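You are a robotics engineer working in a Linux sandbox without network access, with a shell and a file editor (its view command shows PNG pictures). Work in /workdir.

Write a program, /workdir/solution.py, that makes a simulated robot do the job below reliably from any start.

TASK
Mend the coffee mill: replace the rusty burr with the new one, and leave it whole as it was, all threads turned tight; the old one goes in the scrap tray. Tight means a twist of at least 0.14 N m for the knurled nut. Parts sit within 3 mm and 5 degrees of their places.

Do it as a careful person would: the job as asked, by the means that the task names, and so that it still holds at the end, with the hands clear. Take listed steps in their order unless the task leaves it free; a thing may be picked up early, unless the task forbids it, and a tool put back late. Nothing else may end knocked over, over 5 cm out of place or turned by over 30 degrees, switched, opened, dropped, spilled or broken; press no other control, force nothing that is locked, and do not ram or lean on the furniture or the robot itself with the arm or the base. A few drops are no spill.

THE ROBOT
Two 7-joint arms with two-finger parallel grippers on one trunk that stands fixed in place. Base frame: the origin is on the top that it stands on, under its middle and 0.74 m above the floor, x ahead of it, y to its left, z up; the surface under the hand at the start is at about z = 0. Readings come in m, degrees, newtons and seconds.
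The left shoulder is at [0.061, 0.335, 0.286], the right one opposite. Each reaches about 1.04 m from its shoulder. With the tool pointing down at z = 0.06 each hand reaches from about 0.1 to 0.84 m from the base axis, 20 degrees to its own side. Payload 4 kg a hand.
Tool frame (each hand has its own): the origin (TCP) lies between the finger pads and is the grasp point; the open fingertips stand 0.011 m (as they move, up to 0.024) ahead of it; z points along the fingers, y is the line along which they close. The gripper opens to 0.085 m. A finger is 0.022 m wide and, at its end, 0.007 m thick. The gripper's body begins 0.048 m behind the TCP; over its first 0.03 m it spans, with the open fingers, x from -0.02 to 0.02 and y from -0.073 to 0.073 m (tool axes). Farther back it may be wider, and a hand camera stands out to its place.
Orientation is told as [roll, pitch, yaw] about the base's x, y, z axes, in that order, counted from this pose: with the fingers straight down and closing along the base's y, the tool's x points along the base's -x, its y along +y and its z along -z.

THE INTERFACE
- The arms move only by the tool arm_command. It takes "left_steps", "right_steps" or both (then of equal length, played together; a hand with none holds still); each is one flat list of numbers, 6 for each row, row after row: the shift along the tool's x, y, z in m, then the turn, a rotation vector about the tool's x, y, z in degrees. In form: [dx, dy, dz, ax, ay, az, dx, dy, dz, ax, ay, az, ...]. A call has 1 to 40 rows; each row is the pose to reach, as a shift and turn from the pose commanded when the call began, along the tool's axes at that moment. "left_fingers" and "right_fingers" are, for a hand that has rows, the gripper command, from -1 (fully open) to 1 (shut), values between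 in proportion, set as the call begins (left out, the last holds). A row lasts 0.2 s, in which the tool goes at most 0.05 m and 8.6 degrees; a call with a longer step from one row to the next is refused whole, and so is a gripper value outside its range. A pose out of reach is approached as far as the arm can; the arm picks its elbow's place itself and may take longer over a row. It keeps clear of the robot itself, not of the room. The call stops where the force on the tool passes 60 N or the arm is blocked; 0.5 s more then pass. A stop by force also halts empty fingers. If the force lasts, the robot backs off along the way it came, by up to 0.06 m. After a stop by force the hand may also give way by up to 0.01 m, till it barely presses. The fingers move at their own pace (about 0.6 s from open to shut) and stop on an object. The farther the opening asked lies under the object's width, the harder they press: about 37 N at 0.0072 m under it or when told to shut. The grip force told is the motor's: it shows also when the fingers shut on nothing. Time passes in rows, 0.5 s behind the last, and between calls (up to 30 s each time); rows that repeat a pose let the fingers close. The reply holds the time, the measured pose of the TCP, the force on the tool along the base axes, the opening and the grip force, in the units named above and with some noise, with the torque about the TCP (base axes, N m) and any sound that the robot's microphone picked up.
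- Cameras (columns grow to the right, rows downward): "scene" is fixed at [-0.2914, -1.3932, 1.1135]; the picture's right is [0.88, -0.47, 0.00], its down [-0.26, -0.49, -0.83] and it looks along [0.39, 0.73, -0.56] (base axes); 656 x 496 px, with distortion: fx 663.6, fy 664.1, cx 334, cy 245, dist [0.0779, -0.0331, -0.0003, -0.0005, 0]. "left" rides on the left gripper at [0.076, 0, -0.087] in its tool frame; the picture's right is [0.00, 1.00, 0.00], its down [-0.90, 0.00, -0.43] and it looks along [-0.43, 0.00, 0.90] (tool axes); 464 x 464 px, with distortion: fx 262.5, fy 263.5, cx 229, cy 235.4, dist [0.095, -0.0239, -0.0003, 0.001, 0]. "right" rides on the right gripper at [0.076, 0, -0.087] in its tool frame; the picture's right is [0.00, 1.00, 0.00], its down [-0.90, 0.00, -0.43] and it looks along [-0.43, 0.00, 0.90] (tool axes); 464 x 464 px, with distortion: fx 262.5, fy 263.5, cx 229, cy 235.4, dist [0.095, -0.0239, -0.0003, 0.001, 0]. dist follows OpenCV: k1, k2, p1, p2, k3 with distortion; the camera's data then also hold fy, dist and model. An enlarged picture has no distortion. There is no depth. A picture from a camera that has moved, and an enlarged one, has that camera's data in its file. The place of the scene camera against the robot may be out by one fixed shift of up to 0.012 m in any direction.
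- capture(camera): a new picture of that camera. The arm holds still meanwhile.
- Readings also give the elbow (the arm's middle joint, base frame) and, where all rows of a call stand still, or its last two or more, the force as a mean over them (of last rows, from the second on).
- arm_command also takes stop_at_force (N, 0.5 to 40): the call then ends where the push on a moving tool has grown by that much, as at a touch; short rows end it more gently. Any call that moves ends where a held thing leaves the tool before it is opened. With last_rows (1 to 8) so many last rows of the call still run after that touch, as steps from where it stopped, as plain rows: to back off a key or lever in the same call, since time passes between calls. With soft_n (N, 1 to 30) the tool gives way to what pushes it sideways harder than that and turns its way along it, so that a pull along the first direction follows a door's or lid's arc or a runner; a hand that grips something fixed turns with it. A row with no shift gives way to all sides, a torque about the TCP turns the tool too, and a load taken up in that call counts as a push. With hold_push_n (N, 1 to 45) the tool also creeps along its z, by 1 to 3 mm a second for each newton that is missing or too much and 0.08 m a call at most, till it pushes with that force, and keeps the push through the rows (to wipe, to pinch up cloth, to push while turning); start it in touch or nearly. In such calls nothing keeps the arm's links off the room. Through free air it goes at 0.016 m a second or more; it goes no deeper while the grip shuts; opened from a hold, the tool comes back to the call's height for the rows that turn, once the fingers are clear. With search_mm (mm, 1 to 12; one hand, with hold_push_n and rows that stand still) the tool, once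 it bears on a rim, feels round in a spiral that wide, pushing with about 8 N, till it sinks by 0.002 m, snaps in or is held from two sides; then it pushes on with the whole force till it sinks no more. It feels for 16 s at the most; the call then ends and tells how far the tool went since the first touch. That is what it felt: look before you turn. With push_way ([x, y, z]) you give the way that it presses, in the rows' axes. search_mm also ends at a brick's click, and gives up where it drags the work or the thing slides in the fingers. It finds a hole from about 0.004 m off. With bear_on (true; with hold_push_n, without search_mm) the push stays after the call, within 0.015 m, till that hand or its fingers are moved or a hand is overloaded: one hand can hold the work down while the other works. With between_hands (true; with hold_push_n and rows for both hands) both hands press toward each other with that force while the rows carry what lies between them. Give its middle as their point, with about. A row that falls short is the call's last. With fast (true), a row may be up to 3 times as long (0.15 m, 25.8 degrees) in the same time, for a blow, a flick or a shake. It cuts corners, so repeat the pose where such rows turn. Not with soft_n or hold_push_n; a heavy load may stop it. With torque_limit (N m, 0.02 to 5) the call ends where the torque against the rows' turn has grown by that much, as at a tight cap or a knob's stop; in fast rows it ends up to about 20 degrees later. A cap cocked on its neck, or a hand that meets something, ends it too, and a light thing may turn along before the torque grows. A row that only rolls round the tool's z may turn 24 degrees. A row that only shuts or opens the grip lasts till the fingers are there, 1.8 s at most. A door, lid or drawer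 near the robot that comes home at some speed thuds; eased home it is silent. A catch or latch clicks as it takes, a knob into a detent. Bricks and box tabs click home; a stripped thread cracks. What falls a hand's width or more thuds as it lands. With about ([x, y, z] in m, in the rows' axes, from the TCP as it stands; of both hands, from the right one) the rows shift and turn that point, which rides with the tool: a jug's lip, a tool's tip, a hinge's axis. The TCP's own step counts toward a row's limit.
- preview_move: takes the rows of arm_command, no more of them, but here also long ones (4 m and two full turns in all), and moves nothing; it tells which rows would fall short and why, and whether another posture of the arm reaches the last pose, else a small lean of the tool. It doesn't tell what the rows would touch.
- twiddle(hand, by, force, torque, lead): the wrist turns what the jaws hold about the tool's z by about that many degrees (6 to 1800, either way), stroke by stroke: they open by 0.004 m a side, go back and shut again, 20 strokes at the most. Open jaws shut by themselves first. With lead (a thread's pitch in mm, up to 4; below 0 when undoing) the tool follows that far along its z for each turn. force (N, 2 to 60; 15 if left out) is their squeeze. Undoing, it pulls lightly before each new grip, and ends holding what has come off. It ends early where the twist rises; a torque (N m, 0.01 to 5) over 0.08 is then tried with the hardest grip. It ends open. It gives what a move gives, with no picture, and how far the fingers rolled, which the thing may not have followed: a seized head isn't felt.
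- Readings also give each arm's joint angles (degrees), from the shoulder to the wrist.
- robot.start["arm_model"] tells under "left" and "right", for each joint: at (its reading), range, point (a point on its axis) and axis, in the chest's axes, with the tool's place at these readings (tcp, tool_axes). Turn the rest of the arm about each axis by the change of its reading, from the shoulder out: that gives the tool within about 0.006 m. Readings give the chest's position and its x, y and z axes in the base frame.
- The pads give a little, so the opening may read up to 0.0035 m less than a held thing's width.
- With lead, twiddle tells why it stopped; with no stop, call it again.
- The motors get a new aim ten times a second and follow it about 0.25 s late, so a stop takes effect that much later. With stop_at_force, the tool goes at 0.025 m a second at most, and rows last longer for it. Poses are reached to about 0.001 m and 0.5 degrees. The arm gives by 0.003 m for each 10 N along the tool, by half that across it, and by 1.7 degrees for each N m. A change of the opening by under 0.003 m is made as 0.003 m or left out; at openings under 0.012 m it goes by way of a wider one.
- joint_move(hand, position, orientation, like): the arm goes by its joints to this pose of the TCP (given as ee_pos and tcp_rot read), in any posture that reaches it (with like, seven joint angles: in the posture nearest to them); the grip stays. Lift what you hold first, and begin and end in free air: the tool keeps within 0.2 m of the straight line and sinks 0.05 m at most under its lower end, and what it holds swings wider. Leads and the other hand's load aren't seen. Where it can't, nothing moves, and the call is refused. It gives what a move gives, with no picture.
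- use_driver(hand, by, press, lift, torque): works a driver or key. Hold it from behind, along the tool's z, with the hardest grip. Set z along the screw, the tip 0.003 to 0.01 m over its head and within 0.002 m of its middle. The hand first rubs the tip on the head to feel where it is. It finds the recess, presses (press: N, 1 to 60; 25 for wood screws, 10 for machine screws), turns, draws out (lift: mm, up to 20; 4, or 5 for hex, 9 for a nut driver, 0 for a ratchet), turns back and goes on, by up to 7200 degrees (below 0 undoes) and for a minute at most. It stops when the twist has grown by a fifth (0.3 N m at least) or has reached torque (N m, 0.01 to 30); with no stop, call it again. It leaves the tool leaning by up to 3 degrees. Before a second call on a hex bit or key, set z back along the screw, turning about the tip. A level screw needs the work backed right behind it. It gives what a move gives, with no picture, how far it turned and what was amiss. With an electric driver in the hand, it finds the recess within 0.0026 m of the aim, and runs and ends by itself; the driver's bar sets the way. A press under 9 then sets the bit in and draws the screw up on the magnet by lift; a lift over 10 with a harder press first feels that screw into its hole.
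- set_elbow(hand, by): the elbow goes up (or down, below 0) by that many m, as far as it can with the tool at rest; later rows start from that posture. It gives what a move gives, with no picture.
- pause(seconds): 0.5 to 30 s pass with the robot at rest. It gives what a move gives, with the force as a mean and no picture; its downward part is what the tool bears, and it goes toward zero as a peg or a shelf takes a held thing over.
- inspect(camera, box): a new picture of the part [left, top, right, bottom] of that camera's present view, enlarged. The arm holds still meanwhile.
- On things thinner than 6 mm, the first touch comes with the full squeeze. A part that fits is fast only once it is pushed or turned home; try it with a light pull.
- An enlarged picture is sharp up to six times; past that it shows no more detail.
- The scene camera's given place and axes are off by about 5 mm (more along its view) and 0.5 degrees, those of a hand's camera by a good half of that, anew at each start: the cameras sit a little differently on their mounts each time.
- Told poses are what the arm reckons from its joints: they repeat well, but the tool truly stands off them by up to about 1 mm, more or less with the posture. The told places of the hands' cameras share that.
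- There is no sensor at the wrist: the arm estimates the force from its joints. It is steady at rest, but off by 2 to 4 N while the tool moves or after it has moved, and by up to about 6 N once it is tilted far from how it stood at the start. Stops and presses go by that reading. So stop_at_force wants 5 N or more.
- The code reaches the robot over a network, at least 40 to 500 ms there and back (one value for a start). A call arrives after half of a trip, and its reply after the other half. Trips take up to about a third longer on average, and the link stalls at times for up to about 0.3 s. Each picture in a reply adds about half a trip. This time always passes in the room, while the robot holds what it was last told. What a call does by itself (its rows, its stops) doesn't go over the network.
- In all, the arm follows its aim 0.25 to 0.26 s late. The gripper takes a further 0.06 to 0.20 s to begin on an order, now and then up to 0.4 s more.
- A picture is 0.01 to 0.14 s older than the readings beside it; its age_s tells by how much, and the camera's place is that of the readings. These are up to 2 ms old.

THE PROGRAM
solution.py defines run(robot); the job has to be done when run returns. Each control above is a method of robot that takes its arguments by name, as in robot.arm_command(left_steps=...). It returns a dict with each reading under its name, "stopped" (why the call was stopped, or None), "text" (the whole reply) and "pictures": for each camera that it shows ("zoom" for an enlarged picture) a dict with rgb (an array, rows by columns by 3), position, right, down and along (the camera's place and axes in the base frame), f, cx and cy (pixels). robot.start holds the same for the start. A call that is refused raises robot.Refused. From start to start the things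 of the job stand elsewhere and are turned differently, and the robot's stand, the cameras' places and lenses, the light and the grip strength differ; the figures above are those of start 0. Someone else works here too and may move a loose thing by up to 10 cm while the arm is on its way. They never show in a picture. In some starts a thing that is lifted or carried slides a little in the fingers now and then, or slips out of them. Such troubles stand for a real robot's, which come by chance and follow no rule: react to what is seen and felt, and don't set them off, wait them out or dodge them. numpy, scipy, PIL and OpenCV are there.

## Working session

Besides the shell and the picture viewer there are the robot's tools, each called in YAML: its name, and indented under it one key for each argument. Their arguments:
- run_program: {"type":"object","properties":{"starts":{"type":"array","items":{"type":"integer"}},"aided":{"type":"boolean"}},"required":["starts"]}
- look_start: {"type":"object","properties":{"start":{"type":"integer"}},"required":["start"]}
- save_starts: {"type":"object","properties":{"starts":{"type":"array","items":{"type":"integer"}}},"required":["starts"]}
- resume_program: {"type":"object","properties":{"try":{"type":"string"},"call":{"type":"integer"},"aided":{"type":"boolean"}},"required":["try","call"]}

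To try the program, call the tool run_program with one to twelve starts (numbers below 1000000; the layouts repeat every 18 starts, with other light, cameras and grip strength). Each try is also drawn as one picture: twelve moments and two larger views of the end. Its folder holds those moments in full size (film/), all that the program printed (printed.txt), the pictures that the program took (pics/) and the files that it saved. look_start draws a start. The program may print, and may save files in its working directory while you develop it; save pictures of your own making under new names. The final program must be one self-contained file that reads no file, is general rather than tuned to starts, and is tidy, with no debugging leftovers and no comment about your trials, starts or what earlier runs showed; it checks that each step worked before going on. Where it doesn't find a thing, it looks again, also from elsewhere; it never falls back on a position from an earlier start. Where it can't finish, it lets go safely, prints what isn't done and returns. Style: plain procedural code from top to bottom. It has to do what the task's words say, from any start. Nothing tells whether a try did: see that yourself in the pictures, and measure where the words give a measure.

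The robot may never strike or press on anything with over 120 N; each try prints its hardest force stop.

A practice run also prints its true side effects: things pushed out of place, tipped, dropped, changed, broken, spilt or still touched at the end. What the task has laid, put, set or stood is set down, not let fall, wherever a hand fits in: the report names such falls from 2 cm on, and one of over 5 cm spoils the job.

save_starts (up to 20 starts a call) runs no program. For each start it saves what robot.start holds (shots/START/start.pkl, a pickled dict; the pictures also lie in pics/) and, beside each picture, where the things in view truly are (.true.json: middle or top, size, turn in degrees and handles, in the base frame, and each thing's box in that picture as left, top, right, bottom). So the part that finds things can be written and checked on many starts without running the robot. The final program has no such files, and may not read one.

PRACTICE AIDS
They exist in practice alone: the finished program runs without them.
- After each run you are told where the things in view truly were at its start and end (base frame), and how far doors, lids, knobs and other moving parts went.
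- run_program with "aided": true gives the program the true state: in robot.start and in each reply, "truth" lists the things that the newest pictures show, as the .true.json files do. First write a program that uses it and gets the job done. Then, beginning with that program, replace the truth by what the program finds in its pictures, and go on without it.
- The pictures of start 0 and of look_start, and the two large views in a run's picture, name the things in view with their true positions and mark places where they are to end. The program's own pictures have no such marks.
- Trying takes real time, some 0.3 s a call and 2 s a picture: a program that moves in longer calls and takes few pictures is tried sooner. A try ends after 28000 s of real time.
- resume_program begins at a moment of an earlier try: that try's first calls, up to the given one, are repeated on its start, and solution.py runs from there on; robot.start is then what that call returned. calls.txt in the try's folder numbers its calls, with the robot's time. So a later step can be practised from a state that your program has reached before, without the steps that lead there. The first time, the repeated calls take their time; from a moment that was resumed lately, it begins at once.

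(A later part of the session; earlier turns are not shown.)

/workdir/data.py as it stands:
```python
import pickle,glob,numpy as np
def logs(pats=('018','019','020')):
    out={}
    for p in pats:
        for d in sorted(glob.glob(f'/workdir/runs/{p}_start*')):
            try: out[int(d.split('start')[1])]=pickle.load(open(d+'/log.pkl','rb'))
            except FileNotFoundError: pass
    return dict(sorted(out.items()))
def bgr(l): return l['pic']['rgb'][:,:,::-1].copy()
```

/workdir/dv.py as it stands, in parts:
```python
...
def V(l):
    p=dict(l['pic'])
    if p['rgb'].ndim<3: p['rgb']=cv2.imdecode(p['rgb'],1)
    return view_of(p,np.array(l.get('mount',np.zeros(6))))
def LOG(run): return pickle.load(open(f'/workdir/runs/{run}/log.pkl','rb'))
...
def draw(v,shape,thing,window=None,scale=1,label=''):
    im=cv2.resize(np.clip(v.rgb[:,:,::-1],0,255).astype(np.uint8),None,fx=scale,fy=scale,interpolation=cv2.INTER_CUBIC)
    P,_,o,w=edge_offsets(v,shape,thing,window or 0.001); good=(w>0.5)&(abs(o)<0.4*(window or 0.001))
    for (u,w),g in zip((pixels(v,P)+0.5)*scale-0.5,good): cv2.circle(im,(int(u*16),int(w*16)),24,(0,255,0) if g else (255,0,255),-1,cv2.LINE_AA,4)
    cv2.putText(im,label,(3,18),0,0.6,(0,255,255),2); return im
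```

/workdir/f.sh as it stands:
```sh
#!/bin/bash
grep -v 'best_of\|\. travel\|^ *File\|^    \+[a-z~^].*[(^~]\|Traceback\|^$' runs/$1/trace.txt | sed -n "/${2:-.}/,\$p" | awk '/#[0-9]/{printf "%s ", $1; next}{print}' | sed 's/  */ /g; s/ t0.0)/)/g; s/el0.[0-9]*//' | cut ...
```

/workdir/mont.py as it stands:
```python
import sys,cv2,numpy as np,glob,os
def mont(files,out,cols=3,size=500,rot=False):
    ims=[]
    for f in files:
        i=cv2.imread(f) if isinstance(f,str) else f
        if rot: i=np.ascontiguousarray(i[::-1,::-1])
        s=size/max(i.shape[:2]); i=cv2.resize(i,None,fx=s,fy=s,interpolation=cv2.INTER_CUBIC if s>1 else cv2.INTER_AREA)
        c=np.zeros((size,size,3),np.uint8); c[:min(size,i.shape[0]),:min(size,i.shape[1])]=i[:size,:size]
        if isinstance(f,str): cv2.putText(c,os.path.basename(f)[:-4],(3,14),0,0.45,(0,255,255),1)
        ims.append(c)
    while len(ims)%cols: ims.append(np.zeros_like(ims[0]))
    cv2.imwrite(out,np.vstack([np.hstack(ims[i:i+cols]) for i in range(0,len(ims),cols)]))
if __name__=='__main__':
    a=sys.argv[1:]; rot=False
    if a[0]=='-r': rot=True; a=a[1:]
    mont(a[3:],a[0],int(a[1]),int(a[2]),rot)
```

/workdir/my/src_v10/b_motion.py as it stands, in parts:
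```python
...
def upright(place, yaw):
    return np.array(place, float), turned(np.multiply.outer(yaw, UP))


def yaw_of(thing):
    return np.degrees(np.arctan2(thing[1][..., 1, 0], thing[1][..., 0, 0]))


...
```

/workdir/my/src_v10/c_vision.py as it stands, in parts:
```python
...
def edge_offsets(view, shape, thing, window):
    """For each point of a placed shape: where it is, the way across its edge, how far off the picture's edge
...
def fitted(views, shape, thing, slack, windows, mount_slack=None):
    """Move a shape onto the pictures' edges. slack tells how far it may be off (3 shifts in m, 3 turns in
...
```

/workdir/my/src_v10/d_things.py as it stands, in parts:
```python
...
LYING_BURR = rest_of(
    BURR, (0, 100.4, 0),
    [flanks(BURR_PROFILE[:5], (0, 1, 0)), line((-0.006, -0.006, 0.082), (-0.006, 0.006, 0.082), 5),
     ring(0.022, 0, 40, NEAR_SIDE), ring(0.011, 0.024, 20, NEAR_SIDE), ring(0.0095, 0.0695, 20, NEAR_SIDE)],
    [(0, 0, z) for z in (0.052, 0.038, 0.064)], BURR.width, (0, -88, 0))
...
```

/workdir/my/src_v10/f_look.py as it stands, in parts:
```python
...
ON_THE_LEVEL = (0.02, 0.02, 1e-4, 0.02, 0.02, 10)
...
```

```bash
cd /workdir && cat src/g_steps.py src/k_job.py
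```

```text
# ---------------------------------------------------------------- taking and placing

FINGER_PLAY = 0.018


def set_fingers(job, gap):
    play(job, job.hand, [pose(job, job.hand)], gap=gap)


def squeeze(job, name):
    """Grip as hard as the fingers can. Returns whether they then read the part's width."""
    set_fingers(job, 0.0)
    return abs(opening(job) - job.kinds[name].width) < 0.003


def rise(job, height, step=0.02, **options):
    return move(job, job.hand, *raised(pose(job, job.hand), height), step=step, **options)


def lower(job, tool, step=0.005):
    """Gently down to a pose, unless the hand is held up twice at one height. Returns the height that is left."""
    for _ in range(TRIES):
        before = pose(job, job.hand)[0][2]
        if not move(job, job.hand, *tool, step=step, stop_at_force=8) or before - pose(job, job.hand)[0][2] < 0.002:
            break
    return pose(job, job.hand)[0][2] - tool[0][2]


def leeway(job, name):
    """How much too early the hand may be held up at a part: one that has fallen may lie propped up."""
    return 0.0 if is_upright(job, name) else 0.025


def reach_for(job, name):
    """Bring the open fingers close to a part, looking on the way. Returns False if it has moved."""
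    hand = job.hand
    travel(job, hand, *above(hand, joined(job.things[name], job.grip)))
    job.glance = snapshot(job, hand)
    if not find(job, name):
        return False
    move(job, hand, *backed(joined(job.things[name], job.grip), 0.08), gap=job.kinds[name].width + FINGER_PLAY, rest=1)
    return not is_upright(job, name) or find(job, name)


def draw_back(job, width):
    """Open the fingers round a part so wide, and draw them off it."""
    set_fingers(job, width + FINGER_PLAY)
    move(job, job.hand, *backed(pose(job, job.hand), 0.075), step=0.02)


def grasp(job, name, targets=None):
    """Close the fingers on a part where it stands, so that it can go to one of the targets."""
    for _ in range(TRIES):
        margin, hand, job.grip = best_grip(job, name, targets)
        if margin < TIGHTEST:
            break
        take_turn(job, hand)
        if not reach_for(job, name):
            continue
        tool = joined(job.things[name], job.grip)
        move(job, hand, *backed(tool, 0.045))
        if lower(job, tool) < 0.003 + leeway(job, name) and squeeze(job, name):
            job.held = name
            return
        draw_back(job, job.kinds[name].width)
        job.failed_grips.append(tool)
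        if not is_upright(job, name):
            break
    raise Lost(name)


def hold_fit(view, kind, grip):
    """The pose of a held part against where it should be, and the share of its edges found; it may have slid."""
    slack = (0.003, 0.003, 0.003, 3, 3, 3 if kind.symmetry else 0.01)
    starts = [upright(side * grip[1][:, 0] - drop * UP, 0)
              for drop in (0, 0.003, 0.006, 0.01) for side in (0, -0.003, 0.003)]
    fits = [fitted([view], kind.edges, start, slack, (0.002, 0.0012, 0.0008)) for start in starts]
    return max(fits, key=lambda fit: fit[1] - 10 * length(fit[0][0]))


def check_hold(job):
    """See how the part sits in the fingers now. Returns whether it is still held about as it was taken."""
    if not is_upright(job, job.held):
        return True
    kind, expected = job.kinds[job.held], held_pose(job)
    view = seen_from(expected, close_up(job, job.hand, kind.edges, expected, 0.008))
    thing, share = hold_fit(view, kind, job.grip)
    if share > FOUND and (length(thing[0]) > 0.0025 or tilt_of(thing) > 4):
        job.grip = joined(inverse(thing), job.grip)
    return share > FOUND


def lift(job):
    """Draw the held part straight up into free air, and farther if it has slid down in the fingers."""
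    place = job.things[job.held][0]
    rise(job, clear_height(place), step=0.01)
    job.mounted.discard(job.held)
    job.done.discard(job.held)
    sag = 0.02 if not check_hold(job) else place[2] + clear_height(place) - held_pose(job)[0][2]
    if sag > 0.003:
        rise(job, sag)


def carry(job, thing):
    """Bring the held part to a pose. Returns whether it got there."""
    place, axes = joined(thing, job.grip)
    goal = place, eased(job.hand, place, axes)
    way = low_way(job, goal)
    stopped = play(job, job.hand, way) if way else go_over(job, job.hand, *goal, TRAVEL_Z)
    return has_arrived(job, job.hand, place, stopped)


def carry_to_table(job, poses, cost, height=CARRY_HEIGHT):
    """Bring the held part above the best of some poses on the table that it gets to, and return that pose."""
    for _ in range(TRIES):
        margin, target = best_of(job, poses, cost)
        if margin < -0.005:
            break
        if carry(job, raised(target, height)):
            return target
        cost = cost + (apart(poses[0], target[0]) < 0.08)
    raise Unfinished(f"there is no free place for the {job.held}")


def release(job, height):
    """Let go of the held part, whose foot is at that height."""
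    name, thing = job.held, held_pose(job)
    job.things[name], job.held = upright(at(thing[0], height), yaw_of(thing)), None
    draw_back(job, job.kinds[name].width)


def set_down(job, target):
    """Stand the held part at a pose below the hand, and see that it stands. Returns False if it is held up."""
    name = job.held
    check_hold(job)
    move(job, job.hand, *joined(raised(target, 0.015), job.grip), step=0.02)
    if lower(job, joined(raised(target, -0.003), job.grip), step=0.003) > 0.014 + leeway(job, name):
        rise(job, CARRY_HEIGHT)
        return False
    release(job, target[0][2])
    find(job, name)
    return True


def park(job):
    """Stand the held part on the bare table near the mill."""
    for _ in range(TRIES):
        target = carry_to_table(job, *parking_places(job, job.held, job.things["mill"][0]))
        if set_down(job, target):
            return
        job.bare &= apart(CHART, target[0]) > 0.05
    raise Unfinished(f"the {job.held} could not be set down")


def take_off(job, name):
    """Take a part from where it is and stand it aside."""
    if name == "nut" and name in job.mounted:
        undo_nut(job)
    else:
        grasp(job, name)
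    lift(job)
    park(job)
    job.kinds[name] = KINDS[name]


def feel_round(job):
    """Press the held part down and move it in a small spiral, so that it sinks in if it stands on a rim."""
    here = pose(job, job.hand)
    play(job, job.hand, [here] * 3, hold_push_n=8, search_mm=3, push_way=(-here[1][2]).tolist())


def slide_home(job, tool):
    """Lower the held part to a tool pose, feeling round wherever it catches. The nut goes on by too little
    to tell that from a slide in the fingers, so it is felt round if the hand ends at all high."""
    for _ in range(3):
        if lower(job, raised(tool, -0.001), step=0.004) < 0.003:
            break
        feel_round(job)
        tool = at(pose(job, job.hand)[0], tool[0][2]), tool[1]
    if job.held == "nut" and pose(job, job.hand)[0][2] > THREAD_TOP + NUT_GRIP + 0.0005:
        feel_round(job)


def put_on(job, symmetry, home):
    """Set the held part on the mill, with its foot at the height home. Returns whether that worked;
    a part that is held askew or does not go on is stood on the table, to be taken anew."""
    name, kind, misses = job.held, KINDS[job.held], 0
    for _ in range(TRIES):
        seat = best_of(job, turns_of(seat_of(job, name), symmetry))[1]
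        if not (carry(job, raised(seat, SPINDLE_TOP + 0.045 - kind.seat)) and find(job, "mill")):
            continue
        if misses > 1 or not (check_hold(job) or check_hold(job)):
            break
        seat = best_of(job, turns_of(seat_of(job, name), symmetry))[1]
        if name == "crank":
            seat = spun(seat, wrapped(yaw_of(job.things["new burr"]) - yaw_of(seat), 90))
        tool = joined((at(seat[0], home), seat[1]), job.grip)
        move(job, job.hand, *raised(tool, SPINDLE_TOP + 0.006 - home), step=0.02, rest=1)
        slide_home(job, tool)
        check_hold(job)
        if held_pose(job)[0][2] < home + 0.003:
            job.mounted.add(name)
            return True
        rise(job, clear_height(held_pose(job)[0]), step=0.01)
        misses += 1
    park(job)
    return False


# ---------------------------------------------------------------- the nut

STROKE, ROLL_STEP = 220, 13
TWIST_DOUBT = 0.07      # how far a twist that is reckoned from the joints may be out


def roll(job, angle, wait=0, **options):
    """Turn the hand about its own axis alone; an angle above 0 is counterclockwise from above."""
    tool = pose(job, job.hand)
    angles = np.linspace(0, angle, int(abs(angle) / ROLL_STEP) + 2)[1:]
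    return play(job, job.hand, [tool] * wait + [spun(tool, -part) for part in angles], **options)


def take_nut(job, turn):
    """Grip the nut on the spindle anew, with the wrist turned from its middle."""
    roll(job, 180 + turn - wrist_turn(job.hand, *pose(job, job.hand)), wait=3, gap=NUT.width + 0.012)
    axis = at(job.things["mill"][0], NUT.seat + THREAD_PITCH * np.clip(job.nut_turns, 0, THREAD_TURNS) + NUT_GRIP)
    move(job, job.hand, axis, tool_axes(azimuth(job.hand, axis) + 180 + turn))
    if not squeeze(job, "nut"):
        raise Lost("nut")


def stroke(job, angle, **options):
    """One stroke on the nut; an angle above 0 undoes it. Counts the turns that the nut is from its seat."""
    take_nut(job, -angle / 2)
    before = wrist_turn(job.hand, *pose(job, job.hand))
    stopped = roll(job, angle, **options)
    job.nut_turns += (wrist_turn(job.hand, *pose(job, job.hand)) - before) / 360
    return stopped


def crest_twist(job):
    """Turn the nut on in small steps; once it is home the pads ride over its corners. Returns the twist that takes."""
    take_nut(job, 30)
    twists, phases = [], []
    for _ in range(20):
        roll(job, -3)
        twists.append(job.reply[job.hand + "_wrist_torque"][2])
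        phases.append(NUT_CORNERS * np.radians(yaw_of(pose(job, job.hand))))
    waves = np.column_stack([np.ones(len(phases)), np.cos(phases), np.sin(phases)])
    mean, *wave = np.linalg.lstsq(waves, twists, rcond=None)[0]
    return mean + length(wave)


def undo_nut(job):
    """Unscrew the nut; ends holding it just clear of the spindle."""
    grasp(job, "nut")
    for spare in (0.4, 1.6, 2.8, 4.0):
        job.held = None
        while job.nut_turns < THREAD_TURNS + spare:
            if stroke(job, STROKE):
                raise Unfinished("the nut does not turn")
        job.held, job.things["nut"], start = "nut", held_pose(job), pose(job, job.hand)
        rise(job, 0.007, step=0.002, rest=2)
        pull = -job.reply[job.hand + "_contact_force"][2]
        check_hold(job)
        if pull < 7 and held_pose(job)[0][2] > SPINDLE_TOP - 0.001:
            return
        lower(job, start, step=0.002)
    raise Unfinished("the nut does not come off")


def do_up_nut(job):
    """Screw the nut down its thread and tight. Returns the twist that it took."""
    job.held, job.things["nut"], job.nut_turns = None, seat_of(job, "nut"), min(job.nut_turns, THREAD_TURNS)
    for _ in range(24):
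        if job.nut_turns > THREAD_TURNS - 1.5:
            stopped = stroke(job, -STROKE, hold_push_n=5)
        else:
            stopped = stroke(job, -STROKE, **({"torque_limit": 0.2} if job.nut_turns < 1.5 else {}))
        if (stopped or job.nut_turns < 0) and crest_twist(job) > TIGHT + TWIST_DOUBT:
            twist = crest_twist(job)
            if twist > TIGHT + TWIST_DOUBT:
                job.nut_turns = 0.0
                draw_back(job, NUT.width)
                return twist
    raise Unfinished("the nut did not get tight")


# ---------------------------------------------------------------- the job

CRANK_PLAY = 1.5        # the nut takes the crank along by about so many degrees as it gets tight


def tray_places(job):
    """Poses for the rusty burr in the middle of the tray."""
    places, axes = turns_of(raised(job.things["tray"], TRAY_FLOOR), 0)
    return places - job.kinds["rusty burr"].middle * axes[..., 0], axes


def is_in_tray(job):
    """Whether all of the rusty burr is within the tray's rim."""
    burr = joined(inverse(job.things["tray"]), job.things["rusty burr"])
    return burr[0][2] < 0.01 and np.all(np.abs(placed(job.kinds["rusty burr"].hull, burr)[:, :2]) < (0.068, 0.06))


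def put_in_tray(job):
    """Take the rusty burr from where it is and set it down in the middle of the tray."""
    grasp(job, "rusty burr", tray_places(job))
    lift(job)
    for _ in range(TRIES):
        arrived = carry(job, raised(best_of(job, tray_places(job))[1], CARRY_HEIGHT))
        if arrived and find(job, "tray") and set_down(job, best_of(job, tray_places(job))[1]):
            return
    raise Unfinished("the rusty burr does not go into the tray")


def scrap_rusty_burr(job):
    """One try at getting the rusty burr into the tray. One that has fallen in is set down anew if the fingers can
    get at it; one that no grip takes all the way is first stood up, or aside."""
    name = "rusty burr"
    margin = best_grip(job, name, tray_places(job))[0]
    if margin > (TIGHTEST if is_upright(job, name) and not is_in_tray(job) else -0.005):
        put_in_tray(job)
    elif not is_in_tray(job):
        (turn_over if job.kinds[name] is LYING_BURR else take_off)(job, name)
    if job.kinds[name] is not LOST and is_in_tray(job):
        job.done.add(name)


def is_seated(job, name):
    """Look whether a part sits in its place on the mill."""
    find(job, name)
    thing = job.things[name]
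    return apart(thing[0], job.things["mill"][0]) < 0.003 and height_of(job, name, thing) < KINDS[name].seat + 0.003


def point_crank(job):
    """Turn the crank, and the burr with it, to where it pointed before."""
    for _ in range(3):
        error = wrapped(yaw_of(seat_of(job, "crank")) + CRANK_PLAY - yaw_of(job.things["crank"]))
        if abs(error) < 1.5:
            break
        grasp(job, "crank", turns_of(seat_of(job, "crank"), 360))
        roll(job, error)
        release(job, CRANK.seat)
        find(job, "crank")


def put_back(job, name):
    """One try at bringing a part into its place on the mill."""
    symmetry = 90 if name == "new burr" else 360
    if name == "crank" and name not in job.mounted:
        take_turn(job, best_hand(job, [job.things["mill"][0]]))
        travel(job, job.hand, *viewpoints(job, job.hand, job.things["mill"][0])[0], height=LOOK_Z)
        find(job, "new burr")
    grasp(job, name, turns_of(seat_of(job, name), symmetry))
    lift(job)
    if put_on(job, symmetry, KINDS[name].seat):
        release(job, KINDS[name].seat)
        if is_seated(job, name):
            if name == "crank":
                point_crank(job)
            job.done.add(name)


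def put_back_nut(job):
    """One try at setting the nut on its thread, unless it has fallen onto that, and turning it tight."""
    grasp(job, "nut", turns_of(seat_of(job, "nut"), 0))
    if "nut" not in job.mounted or job.things["nut"][0][2] > SPINDLE_TOP - 0.001:
        lift(job)
        if not put_on(job, 0, THREAD_TOP):
            return
        job.nut_turns = THREAD_TURNS
    job.twist = do_up_nut(job)
    job.done.add("nut")


def check_mill(job):
    """See that the nut is down and that the hopper has stayed in its place, and take the hand away."""
    for name in ("nut", "hopper"):
        if not any(is_seated(job, name) for _ in range(3)):
            raise Unfinished(f"the {name} does not sit in its place")
    stand_back(job)
    job.done.add("mill")


def steps_left(job):
    """What is still to do, in order: the words for each step, its function, and the part that this takes."""
    parts = ("new burr", "hopper", "crank", "nut")
    steps = [("find the things", find_things)] if job.gaps is None else []
    steps += [(f"find the {name} again", find_again, name)
              for name in ("rusty burr", *parts) if job.kinds[name] is LOST]
    steps += [(f"stand the {name} up", turn_over, name)
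              for name in parts if any(job.kinds[name] is rest for rest in RESTS[name])]
    steps += [(f"get the {name} out of its corner", take_off, name)
              for name in parts if job.kinds[name] is CORNERED.get(name)]
    if "rusty burr" in job.mounted:
        steps += [(f"take off the {name}", take_off, name) for name in parts[::-1] if name in job.mounted]
    ends = [("rusty burr", "put the rusty burr in the scrap tray", scrap_rusty_burr)]
    ends += [(name, f"put on the {name}", put_back, name) for name in parts[:-1]]
    ends += [("nut", "put on the nut and turn it tight", put_back_nut), ("mill", "check the mill", check_mill)]
    return steps + [step for name, *step in ends if name not in job.done]


def new_job(robot):
    job = SimpleNamespace(robot=robot, reply=robot.start, hand=None, held=None, grip=None, gaps=None, things={},
                          kinds=dict(KINDS), mounted={"nut", "crank", "hopper", "rusty burr"}, done=set(),
                          nut_turns=0.0, tried=set(), failed_grips=[], calibrated=set(), eyes={}, overviews=[])
    for hand in HANDS:
        job.eyes[hand] = seen_from(pose(job, hand), view_of(robot.start["pictures"][hand], np.zeros(6)))
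    return job


def do_step(job, step, *arguments):
    """Do a step; a part that gets lost on the way is noted, to be found again first."""
    try:
        step(job, *arguments)
    except Lost as loss:
        name = str(loss)
        if job.held or name not in RESTS:
            raise Unfinished(f"the {name} is not to be seen") from loss
        print(f"The {name} is not in the fingers; looking for it.")
        note_loss(job, name, job.things[name][0])
        job.tried.clear()
        draw_back(job, opening(job))


def let_go(job):
    """Set down whatever the hand holds, and take the hand away."""
    try:
        if job.held and job.held not in job.mounted:
            do_step(job, park)
        if job.hand:
            job.held = None
            draw_back(job, opening(job))
            stand_back(job)
    except Exception as trouble:
        print(f"The hand stays where it is: {trouble}.")


def run(robot):
    job, begun, setbacks = new_job(robot), Counter(), 0
    while steps_left(job) and setbacks < SETBACKS and not job.held:
        words, *step = steps_left(job)[0]
        begun[words] += 1
        try:
            if begun[words] > 2 * TRIES:
                raise Unfinished("all tries have failed")
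            do_step(job, *step)
        except Exception as trouble:
            print(f"Could not {words}: {trouble}.")
            setbacks += 1
            let_go(job)
    if steps_left(job):
        print(f"Not done: {'; '.join(step[0] for step in steps_left(job))}.")
    else:
        print(f"The mill is mended; its nut took a twist of {job.twist:.2f} N m.")
```

```bash
cd /workdir && ./f.sh 072_start98 "STATE 336" 60 | cut -c1-230; cat t15.py; cat src/z_dev.py
```

```text
STATE 336 ('turn_over', ('new burr',))
> turn_over [new burr]
 > grasp [new burr [arr arr]]
#139 #140 . closer_look [right new burr P(213.3,52.3,0.0 y-9.8)] -> [P(212.9,52.5,0.0 y-9.0) 0.2997] | true 217,57 z[-0.02, 0.048] y78.0 t100
#141 . closer_look [right new burr P(213.3,52.3,0.0 y-9.8)] -> [P(212.7,52.0,0.0 y-9.6) 0.2948] | true 217,57 z[-0.02, 0.048] y78.0 t100
#142 . closer_look [right new burr P(213.3,52.3,0.0 y-9.8)] -> [P(212.8,52.9,0.0 y-9.3) 0.3416] | true 217,57 z[-0.02, 0.048] y78.0 t100
#143 . closer_look [right new burr P(213.3,52.3,0.0 y-9.8)] -> [P(213.0,52.2,0.0 y-10.6) 0.3416] | true 217,57 z[-0.02, 0.048] y78.0 t100
<run_path>.Lost: new burr
 ! grasp Lost('new burr')
 ! turn_over Lost('new burr')
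SLIP new burr P(213.3,52.3,0.0 y-9.8) t=619.7 r T(255.4,35.9,339.7 y-22 l0.1) F[1.5, 0.2, -3.4] o0.0848 g0.1  None
STATE 350 ('find_again', ('new burr',))
> is_on_spindle [new burr]
#144 #145 #146 #147 #148 #149 #150 . closer_look [right mill P(181.7,-75.8,0.0 y36.8)] -> [P(181.8,-76.1,0.0 y36.8) 0.8810] | true 183,-76 z[0.0, 0.206] y-143.0 t0
< is_on_spindle -> False t=645.0 r T(222.9,-94.5,339.8 y-25 l0.1) F[-0.5, -0.2, -2.1] o0.0848 g0.0  
#151 #152 #153 #154 #155 #156 best_rest [0.213, 0.052, 0.0] -> 0.4501 P(212.1,52.4,0.0 y-9.8)
#157 #158 #159 #160 #161 #162 best_rest [0.182, -0.076, 0.113] -> 0.0000 None
#163 . newly_covered [new burr ] -> [[-0.046, 0.236, 0.0] [0.206, 0.062, 0.0] [0.22, 0.252, 0.0]] t=709.8 l T(170.1,-32.4,339.4 y106 l0.1) F[-1.6, 0.7, -0.2] o0.0456 g0.1  
#164 #165 #166 #167 #168 #169 best_rest [0.22, 0.252, 0.0] -> 0.0000 None
#170 #171 #172 #173 #174 #175 best_rest [-0.046, 0.236, 0.0] -> 0.0000 None
#176 . newly_covered [new burr ] -> [[0.201, 0.057, 0.0]] t=779.1 r T(284.8,2.4,339.0 y-124 l0.2) F[1.3, -0.6, -0.3] o0.0848 g0.0  
#177 . newly_covered [new burr ] -> [[0.205, 0.048, 0.0]] t=783.8 r T(278.3,252.4,338.4 y-110 l3.8) F[0.6, -0.4, -3.8] o0.0848 g0.0  
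#178 . newly_covered [new burr ] -> [[0.211, 0.062, 0.0]] t=800.2 l T(225.3,-62.8,339.8 y16 l0.1) F[-2.2, 1.5, -0.6] o0.0853 g0.1  
#179 . newly_covered [new burr ] -> [[0.076, 0.084, 0.0] [0.166, 0.397, 0.0] [0.201, 0.054, 0.0]] t=806.6 l T(347.4,170.0,500.3 y150 l9.8) F[-2.6, 0.4, 0.8] o0.0853 g0.2  
#180 #181 #182 #183 #184 #185 best_rest [0.076, 0.084, 0.0] -> 0.0000 None
#186 #187 #188 #189 #190 #191 best_rest [0.166, 0.397, 0.0] -> 0.0000 None
#192 . newly_covered [new burr ] -> [[0.042, 0.132, 0.0] [0.206, 0.062, 0.0]] t=869.6 r T(144.2,-55.2,340.3 y155 l0.1) F[-0.6, 0.4, -2.0] o0.0848 g0.0  
#193 #194 #195 #196 best_rest [0.042, 0.132, 0.0] -> 0.0000 None
#197 . newly_covered [new burr ] -> [[0.213, 0.062, 0.0]] t=886.4 r T(224.5,-93.6,340.3 y-25 l0.3) F[0.1, 0.1, 0.6] o0.0848 g0.0  
#198 . newly_covered [new burr ] -> [[0.217, 0.058, 0.0]] t=902.0 l T(75.4,130.3,338.6 y93 l0.1) F[-2.1, 0.7, -0.3] o0.0853 g0.1  
#199 . newly_covered [new burr ] -> [[0.061, 0.091, 0.0] [0.206, 0.061, 0.0]] t=909.3 l T(139.0,-88.4,339.5 y-164 l0.4) F[-2.6, 0.9, -0.3] o0.0853 g0.0  
#200 . newly_covered [new burr ] -> [[0.207, 0.056, 0.0] [0.608, -0.075, 0.0] [0.637, -0.283, 0.0] [0.642, -0.312, 0.0] [0.816, -0.134, 0.0] [0.828, -0.06, 0.0]] t=922.7 l T(371.3,58.2,445.3 y0 l0.3) 
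#201 #202 #203 #204 #205 #206 best_rest [0.608, -0.075, 0.0] -> 0.0000 None
#207 #208 #209 #210 #211 #212 best_rest [0.637, -0.283, 0.0] -> 0.0000 None
#213 #214 #215 #216 #217 #218 best_rest [0.642, -0.312, 0.0] -> 0.0000 None
#219 #220 #221 #222 #223 #224 best_rest [0.828, -0.06, 0.0] -> 0.0000 None
#225 #226 #227 #228 #229 #230 best_rest [0.816, -0.134, 0.0] -> 0.0000 None
#231 . newly_covered [new burr ] -> [[0.196, 0.061, 0.0]] t=1060.0 r T(346.3,-170.0,500.0 y-150 l10.1) F[1.8, -1.8, -2.9] o0.0848 g0.1  
#232 . newly_covered [new burr ] -> [[0.067, 0.09, 0.0] [0.196, 0.06, 0.0]] t=1063.2 r T(166.0,-115.4,339.0 y-116 l0.0) F[0.5, 0.7, -2.0] o0.0848 g0.1  
#233 . newly_covered [new burr ] -> [[0.205, 0.047, 0.0]] t=1068.4 r T(299.8,328.1,343.1 y-109 l18.4) F[0.4, -0.2, -1.8] o0.0848 g0.1  
#234 . newly_covered [new burr ] -> [] t=1081.0 l T(632.5,149.9,479.5 y162 l35.0) F[-1.2, 1.1, 0.6] o0.0853 g0.1  
#235 . newly_covered [new burr ] -> [] t=1084.2 l T(696.1,-56.8,347.1 y148 l24.6) F[-2.6, 1.4, 1.5] o0.0853 g0.2  
#236 . newly_covered [new burr ] -> [] t=1095.0 r T(632.3,-149.5,479.2 y-162 l34.5) F[1.9, -1.8, -2.8] o0.0848 g0.1  
#237 . newly_covered [new burr ] -> [] t=1101.8 l T(185.1,707.7,340.2 y-109 l0.2) F[-1.5, -0.5, -0.2] o0.0853 g0.0  
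#238 . newly_covered [new burr ] -> [] t=1109.6 r T(752.7,-67.0,342.8 y-159 l24.4) F[1.4, -1.0, -3.8] o0.0848 g0.1  
#239 . newly_covered [new burr ] -> [[0.405, 0.4, 0.0]] t=1119.6 l T(558.9,567.2,479.7 y-155 l30.0) F[-0.9, 0.7, -1.7] o0.0853 g0.0  
#240 #241 #242 #243 #244 #245 best_rest [0.405, 0.4, 0.0] -> 0.0000 None
#246 . newly_covered [new burr ] -> [[0.257, 0.408, 0.0]] t=1147.5 l T(169.7,740.0,480.7 y-105 l19.7) F[1.4, -0.8, -0.8] o0.0853 g0.1  
#247 #248 #249 #250 #251 #252 best_rest [0.257, 0.408, 0.0] -> 0.0000 None
#253 . newly_covered [new burr ] -> [] t=1179.6 r T(557.7,-567.7,479.8 y155 l30.1) F[0.5, -0.8, -0.7] o0.0848 g0.0  
#254 . newly_covered [new burr ] -> [] t=1183.3 r T(169.7,-740.5,479.5 y106 l19.9) F[-0.7, 0.6, -2.3] o0.0848 g0.1  
STATE 586 ('turn_over', ('new burr',))
> turn_over [new burr]
 > grasp [new burr [arr arr]]
#255 #256 . closer_look [right new burr P(212.1,52.4,0.0 y-9.8)] -> [P(212.3,52.3,0.0 y-9.4) 0.3053] | true 217,57 z[-0.02, 0.048] y78.0 t100
#257 . closer_look [right new burr P(212.1,52.4,0.0 y-9.8)] -> [P(212.5,52.0,0.0 y-10.0) 0.2808] | true 217,57 z[-0.02, 0.048] y78.0 t100
#258 . closer_look [right new burr P(212.1,52.4,0.0 y-9.8)] -> [P(212.6,52.3,0.0 y-8.3) 0.2944] | true 217,57 z[-0.02, 0.048] y78.0 t100
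#259 . closer_look [right new burr P(212.1,52.4,0.0 y-9.8)] -> [P(212.9,51.8,0.0 y-9.1) 0.3007] | true 217,57 z[-0.02, 0.048] y78.0 t100
<run_path>.Lost: new burr
 ! grasp Lost('new burr')
# show logged pictures: run:n,n ...
from dv import *
ims=[]
for spec in sys.argv[1:]:
    run,idx=spec.split(':'); L=LOG(run); ims+=[img(L[int(i)],run[4:]+' '+i) for i in idx.split(',')]
mont.mont(ims,'my/a.png',min(len(ims),4),330)


# ---------------------------------------------------------------- dev
import pickle, traceback, time, sys
INJECT=0; SEED=0
DEV=SimpleNamespace(depth=0,truth={},job=None,log=[],last=None,tag='',calls=0,states=0,rng=None,first=None)
def trace(*a):
    with open('trace.txt','a') as f: print('  '*DEV.depth+' '.join(str(x) for x in a),file=f)
TN={'mill':'coffee mill','nut':'knurled nut','crank':'mill crank','hopper':'copper hopper','rusty burr':'rusty burr','new burr':'new burr','tray':'handmill scrap'}
def fmt(x):
    if isinstance(x,tuple) and len(x)==2 and isinstance(x[1],np.ndarray) and x[1].shape==(3,3):
        if x[1][2,2]<0:
            y,l=yaw_and_lean(x[1]); return f"T({x[0][0]*1e3:.1f},{x[0][1]*1e3:.1f},{x[0][2]*1e3:.1f} y{y:.0f} l{np.linalg.norm(l):.1f})"
        return f"P({x[0][0]*1e3:.1f},{x[0][1]*1e3:.1f},{x[0][2]*1e3:.1f} y{yaw_of(x):.1f} t{tilt_of(x):.1f})"
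    if isinstance(x,(tuple,list)): return '['+' '.join(fmt(y) for y in x)+']'
    if isinstance(x,np.ndarray): return str(np.round(x,3).tolist()) if x.size<8 else 'arr'
    if isinstance(x,(float,np.floating)): return f"{x:.4f}"
    if isinstance(x,SimpleNamespace): return ''
    return str(x)[:110]
def tru(name):
    t=DEV.truth.get(TN.get(name))
    if not t: return ''
    c=t.get('centre',t.get('top')); return f" | true {c[0]*1e3:.0f},{c[1]*1e3:.0f} z{t.get('foot_top_z')} y{t.get('yaw')} t{t.get('tilt')}"
def state(job):
    h=job.hand
    if not h: return f" t={job.reply['t']}"
    r=job.reply
    return f" t={r['t']} {h[0]} {fmt(pose(job,h))} F{r[h+'_contact_force']} o{r[h+'_opening']} g{r[h+'_finger_force']} el{r[h+'_elbow'][2]:.2f}"
def wrap(name,head=False,st=True,truth=False):
    f=globals()[name]
    def g(*a,**k):
        if head: trace('>',name,fmt(a[1:])); DEV.depth+=1
        if name in('closer_look','height_of','check_hold','calibrate'): DEV.tag=(name,)+tuple(x for x in a[1:] if isinstance(x,str))
        try: r=f(*a,**k)
        except Exception as e:
            if not isinstance(e,Unfinished) and not hasattr(e,'shown'): e.shown=1; trace(traceback.format_exc())
            trace('!',name,repr(e)); raise
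        finally:
            if head: DEV.depth-=1
        job=DEV.job
        nm=[x for x in a[1:] if isinstance(x,str) and x in TN]+[job.held or ('mill' if name=='calibrate' else 'nut')]
        trace('<' if head else '.',name,'' if head else fmt(a[1:]),'->',fmt(r),state(job) if st else '',tru(nm[0]) if truth else '')
        return r
    g.__name__=name; globals()[name]=g
for n in ('find_things','take_off','scrap_rusty_burr','put_back','put_back_nut','check_mill','grasp','put_on','park','identify','do_up_nut','undo_nut'): wrap(n,True)
for n in ('lower','stroke','crest_twist','release','travel'): wrap(n)
for n in ('closer_look','height_of','calibrate','check_hold'): wrap(n,st=False,truth=True)
_hold_fit=hold_fit
def hold_fit(*a):
    r=_hold_fit(*a); trace('  hold',fmt(r)); return r
wrap("carry")
_fitted=fitted
def fitted(views,shape,thing,slack,windows,mount_slack=None):
    r=_fitted(views,shape,thing,slack,windows,mount_slack)
    if DEV.tag and DEV.tag[0] in('calibrate',): trace('  fit',fmt(r),np.round(rotvec_of(r[0][1]),1),np.round(views[0].mount*[1e3,1e3,1e3,1,1,1],1) if mount_slack else '')
    return r
_play=play
def play(job,hand,path,gap=None,**o):
    if INJECT and job.held and not o and gap is None and len(path)>3 and sys._getframe(1).f_code.co_name in('carry','move') and not any(f.name in('undo_nut','set_down','empty_hopper','turn_over','put_on') and (f.name!='put_on' or sys._getframe(1).f_code.co_name!='carry') for f in traceback.extract_stack()):
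        if not DEV.rng: DEV.rng=np.random.default_rng(int(abs(job.robot.start['left_ee_pos'][0])*1e4)+SEED)
        for k,t in enumerate(path[:-1]):
            if length(joined(t,inverse(job.grip))[0]-job.things[job.held][0])>0.025 and DEV.rng.random()<INJECT*(2 if job.held in('nut','crank','new burr') else 0.5):
                if k: _play(job,hand,path[:k])
                name=job.held; job.held=None
                _play(job,hand,path[k:k+2],gap=job.kinds[name].width+0.012); job.held=name; job.things[name]=held_pose(job); job.held=None
                job.reply=job.robot.pause(seconds=1); print('INJECTED',end=''); raise Lost(name)
    r=_play(job,hand,path,gap,**o)
    if r: trace('  stop:',r[:150])
    return r
class Spy:
    def __init__(s,robot): s.r=robot; s.start=robot.start; s.Refused=robot.Refused
    def __getattr__(s,n):
        def call(**k):
            DEV.calls+=1; r=getattr(s.r,n)(**k)
            for key in r:
                if 'sound' in key or 'heard' in key: trace('  SOUND',key,r[key])
            if r.get('pictures'):
                T={t['name']:t for t in r.get('truth',[])}; DEV.truth.update(T); job=DEV.job; h=k['camera']
                p=dict(list(r['pictures'].values())[0]); p['rgb']=cv2.imencode('.png',np.asarray(p['rgb'],np.uint8))[1]
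                DEV.log.append(dict(n=len(DEV.log),call=n,tag=DEV.tag,hand=h,pic=p,pose=pose(job,h),opening=job.reply[h+'_opening'],mount=job.eyes[h].mount.copy(),truth={a:b for a,b in T.items() if a in TN.values()},things=dict(job.things),held=job.held,grip=job.grip,mounted=set(job.mounted),t=job.reply['t']))
                trace(f'  #{len(DEV.log)-1}',n)
            return r
        return call
_pose=pose
def pose(job,hand):
    DEV.job=job; return _pose(job,hand)
def kind_no(n,k): return 'lost' if k is LOST else 'corner' if k is CORNERED.get(n) else 'up' if k is KINDS[n] else [x is k for x in RESTS[n]].index(True)
def save_state(job,label):
    d={k:v for k,v in vars(job).items() if k not in('robot','reply','overviews','kinds','glance')}
    d['rests']={n:kind_no(n,k) for n,k in job.kinds.items() if k is not KINDS[n]}
    pickle.dump(d,open(f'state_{DEV.calls}.pkl','wb')); trace('STATE',DEV.calls,label)
_do_step=do_step
def do_step(job,step,*a):
    save_state(job,(step.__name__,a))
    if DEV.first: f,DEV.first=DEV.first,None; return _do_step(job,f)
    if UNTIL and UNTIL(job): raise SystemExit
    return _do_step(job,step,*a)
_note_loss=note_loss
def note_loss(job,name,place):
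    trace('SLIP',name,fmt(job.things[name]),state(job),job.reply['stopped']); DEV.truth.pop(TN[name],None)
    print('  from',np.round(place*1e3).astype(int),'call',DEV.calls); _note_loss(job,name,place)
_squeeze=squeeze
def squeeze(job,name):
    r=_squeeze(job,name); (r or trace('  squeeze failed',opening(job))); DEV.gript=job.reply['t']; return r
DEV.gript=0
_search=search
def search(job,name):
    DEV.tag=('search',name)
    try: _search(job,name)
    finally:
        print('  search',name,kind_no(name,job.kinds[name]),np.round(job.things[name][0]*1e3).astype(int),tru(name))
_best_rest=best_rest
def best_rest(*a):
    r=_best_rest(*a); trace('best_rest',fmt(a[3]),'->',fmt(r[0]),fmt(r[2])); return r
for n in ('is_on_spindle','turn_over','lay_handy','empty_hopper','newly_covered'): wrap(n,n!='newly_covered')
import os
RESUME=None; UNTIL=None; ORIG=None
#RESUME_HERE
if RESUME:
    def new_job(robot):
        global RESUME
        if isinstance(RESUME,list):
            def when(r):
                import re
                for x in open(f'/workdir/{r[0]}/calls.txt'):
                    m=re.findall(r'[0-9.]+',x)
                    if m and m[0].rstrip('.')==str(r[1]): return min(abs(float(y)-robot.start['t']) for y in m[1:4] if y!='.')
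            RESUME=min(RESUME,key=when)
        job=SimpleNamespace(**{'done':set(),'failed_grips':[],'tried':set(),'twist':0,**pickle.load(open(f'/workdir/{RESUME[0]}/state_{RESUME[1]}.pkl','rb'))},robot=robot,reply=robot.start,overviews=[],kinds=dict(KINDS))
        job.kinds.update({n:LOST if i=='lost' else CORNERED[n] if i=='corner' else RESTS[n][i] for n,i in getattr(job,'rests',{}).items()})
        for l in pickle.load(open(f'/workdir/runs/{ORIG or RESUME[0][5:]}/log.pkl','rb')):
            if l['call']=='capture' and 'tray' not in l['things'] and l['opening']>0.08:
                p=dict(l['pic']); p['rgb']=cv2.imdecode(p['rgb'],1); v=view_of(p,l['mount']); v.hand,v.tool=l['hand'],l['pose']; job.overviews.append(v)
        DEV.calls=RESUME[1]; DEV.job=job; DEV.first=RESUME[2] if RESUME[2:] else None
        if 'left_ee_pos' not in job.reply: DEV.calls+=1; job.reply=robot.r.pause(seconds=0.5)
        job.glance=snapshot(job,job.hand) if job.hand else None
        return job
_run=run
def run(robot):
    t0=time.process_time()
    try: _run(Spy(robot))
    except SystemExit: pass
    finally:
        pickle.dump(DEV.log,open('log.pkl','wb')); trace('cpu',time.process_time()-t0)
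```

```bash
cd /workdir && python t15.py 072_start98:122,124,126,140,152,154,156,143; cat dv.py; cat t26.py
```

```text
import sys,glob,pickle
src=''.join(open(f).read() for f in sorted(glob.glob('/workdir/src/[a-y]_*.py')))
exec(compile(src,'sol','exec'))
from data import *
import mont
def V(l):
    p=dict(l['pic'])
    if p['rgb'].ndim<3: p['rgb']=cv2.imdecode(p['rgb'],1)
    return view_of(p,np.array(l.get('mount',np.zeros(6))))
def LOG(run): return pickle.load(open(f'/workdir/runs/{run}/log.pkl','rb'))
def img(l,label=None):
    im=np.ascontiguousarray(V(l).rgb[:,:,::-1].astype(np.uint8)); cv2.putText(im,label or f"#{l.get('n')}",(3,20),0,0.7,(0,255,255),2); return im
def draw(v,shape,thing,window=None,scale=1,label=''):
    im=cv2.resize(np.clip(v.rgb[:,:,::-1],0,255).astype(np.uint8),None,fx=scale,fy=scale,interpolation=cv2.INTER_CUBIC)
    P,_,o,w=edge_offsets(v,shape,thing,window or 0.001); good=(w>0.5)&(abs(o)<0.4*(window or 0.001))
    for (u,w),g in zip((pixels(v,P)+0.5)*scale-0.5,good): cv2.circle(im,(int(u*16),int(w*16)),24,(0,255,0) if g else (255,0,255),-1,cv2.LINE_AA,4)
    cv2.putText(im,label,(3,18),0,0.6,(0,255,255),2); return im
from dv import *
def J(run,n):
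    job=SimpleNamespace(**{'done':set(),'failed_grips':[],**pickle.load(open(f'runs/{run}/state_{n}.pkl','rb'))},kinds=dict(KINDS))
    job.kinds.update({n:LOST if i=='lost' else CORNERED[n] if i=='corner' else RESTS[n][i] for n,i in job.rests.items()}); return job
if __name__=='__main__':
    job=J('051_start57',296); job.kinds['crank']=RESTS['crank'][1]; job.things['crank']=upright((0.3133,0.1249,0),-104.5)
    print(job.things['nut'][0],best_grip(job,'crank')[:2])
    job=J('051_start57',551); L=LOG('051_start57'); vs=[V(L[n]) for n in (245,247,249)]
    for kind in [CRANK]+RESTS['crank']:
        fs=[(np.round([fitted([w],kind.edges,s,ON_THE_LEVEL,(0.003,0.0015,0.001))[1] for w in vs],2),s) for v in vs for s in matches(v,kind.edges,360,np.array([0.188,0.125,0]),0.04+kind.middle,0.0015,2)]
        f=max(fs,key=lambda f:f[0].sum()); print(f[0],f[1][0],yaw_of(f[1]))
    job.kinds['crank']=kind; job.things['crank']=f[1]; print(job.things['nut'][0],best_grip(job,'crank')[:2])
```

View /workdir/my/a.png

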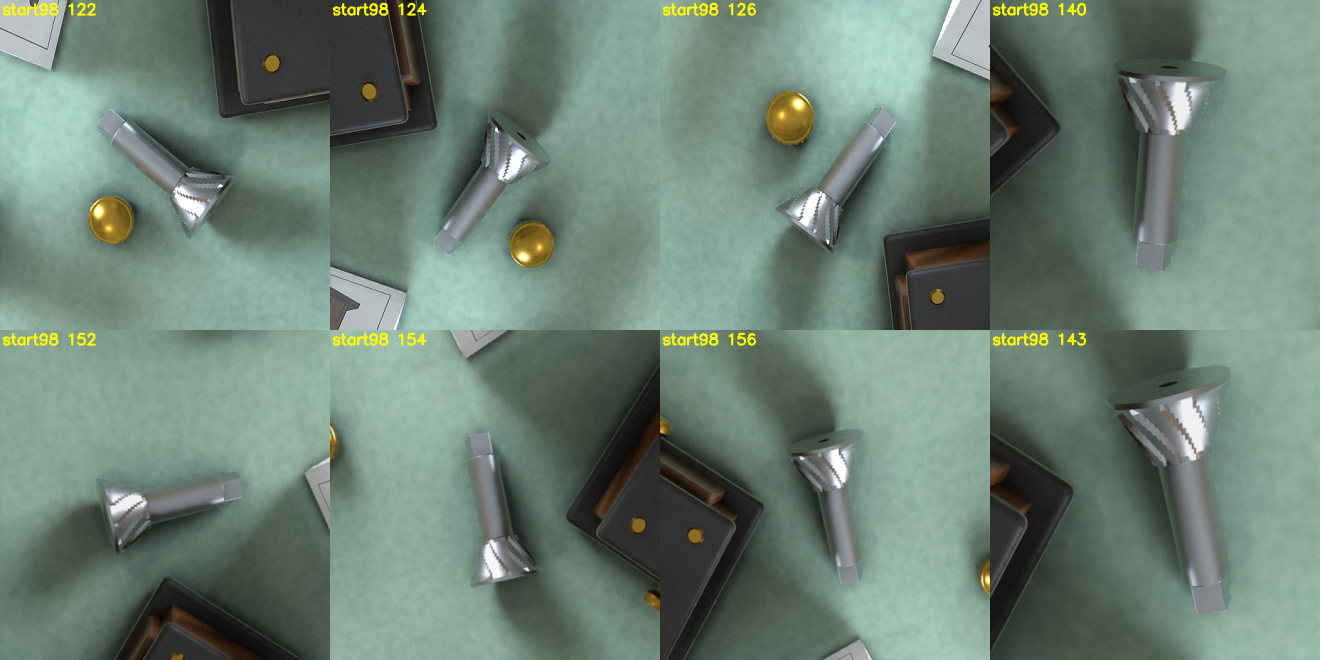

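```bash
cd /workdir && cat > t33.py <<'E'
from dv import *
L=LOG('072_start98'); ims=[]
th=upright((0.2129,0.0525,0),-9.4)
for n in (122,124,126,140,141,143,152,154,156):
    v=V(L[n]); t,s=fitted([v],LYING_BURR.edges,th,ON_THE_LEVEL,(0.003,0.0015,0.001))
    P,_,o,w=edge_offsets(v,LYING_BURR.edges,t,0.001)
    print(n,np.round(t[0]*1e3,1),round(yaw_of(t),1),round(s,2),'w',w.mean().round(2),'in',(abs(o)<0.0004).mean().round(2),v.rgb.shape, 'px mm',np.round(1e3*np.linalg.norm(v.position-t[0])/v.focal[0],2))
    ims.append(draw(v,LYING_BURR.edges,t,label=f'{n} {s:.2f}'))
mont.mont(ims,'my/a.png',3,440)
E
python t33.py
```

```text
122 [213.3  52.3   0. ] -9.8 0.57 w 0.77 in 0.71 (464, 464, 3) px mm 0.47
124 [213.8  52.2   0. ] -10.5 0.48 w 0.74 in 0.58 (464, 464, 3) px mm 0.47
126 [213.2  52.1  -0. ] -10.1 0.51 w 0.75 in 0.65 (464, 464, 3) px mm 0.47
140 [212.7  52.6   0. ] -9.6 0.32 w 0.5 in 0.67 (464, 464, 3) px mm 0.3
141 [212.7  52.1   0. ] -9.5 0.3 w 0.45 in 0.68 (464, 464, 3) px mm 0.29
143 [213.4  51.9   0. ] -9.4 0.31 w 0.5 in 0.67 (464, 464, 3) px mm 0.29
152 [212.6  51.6  -0. ] -10.0 0.36 w 0.53 in 0.63 (464, 464, 3) px mm 0.47
154 [212.2  52.5  -0. ] -9.6 0.42 w 0.68 in 0.59 (464, 464, 3) px mm 0.47
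156 [213.   52.4  -0. ] -10.8 0.42 w 0.63 in 0.59 (464, 464, 3) px mm 0.47
```

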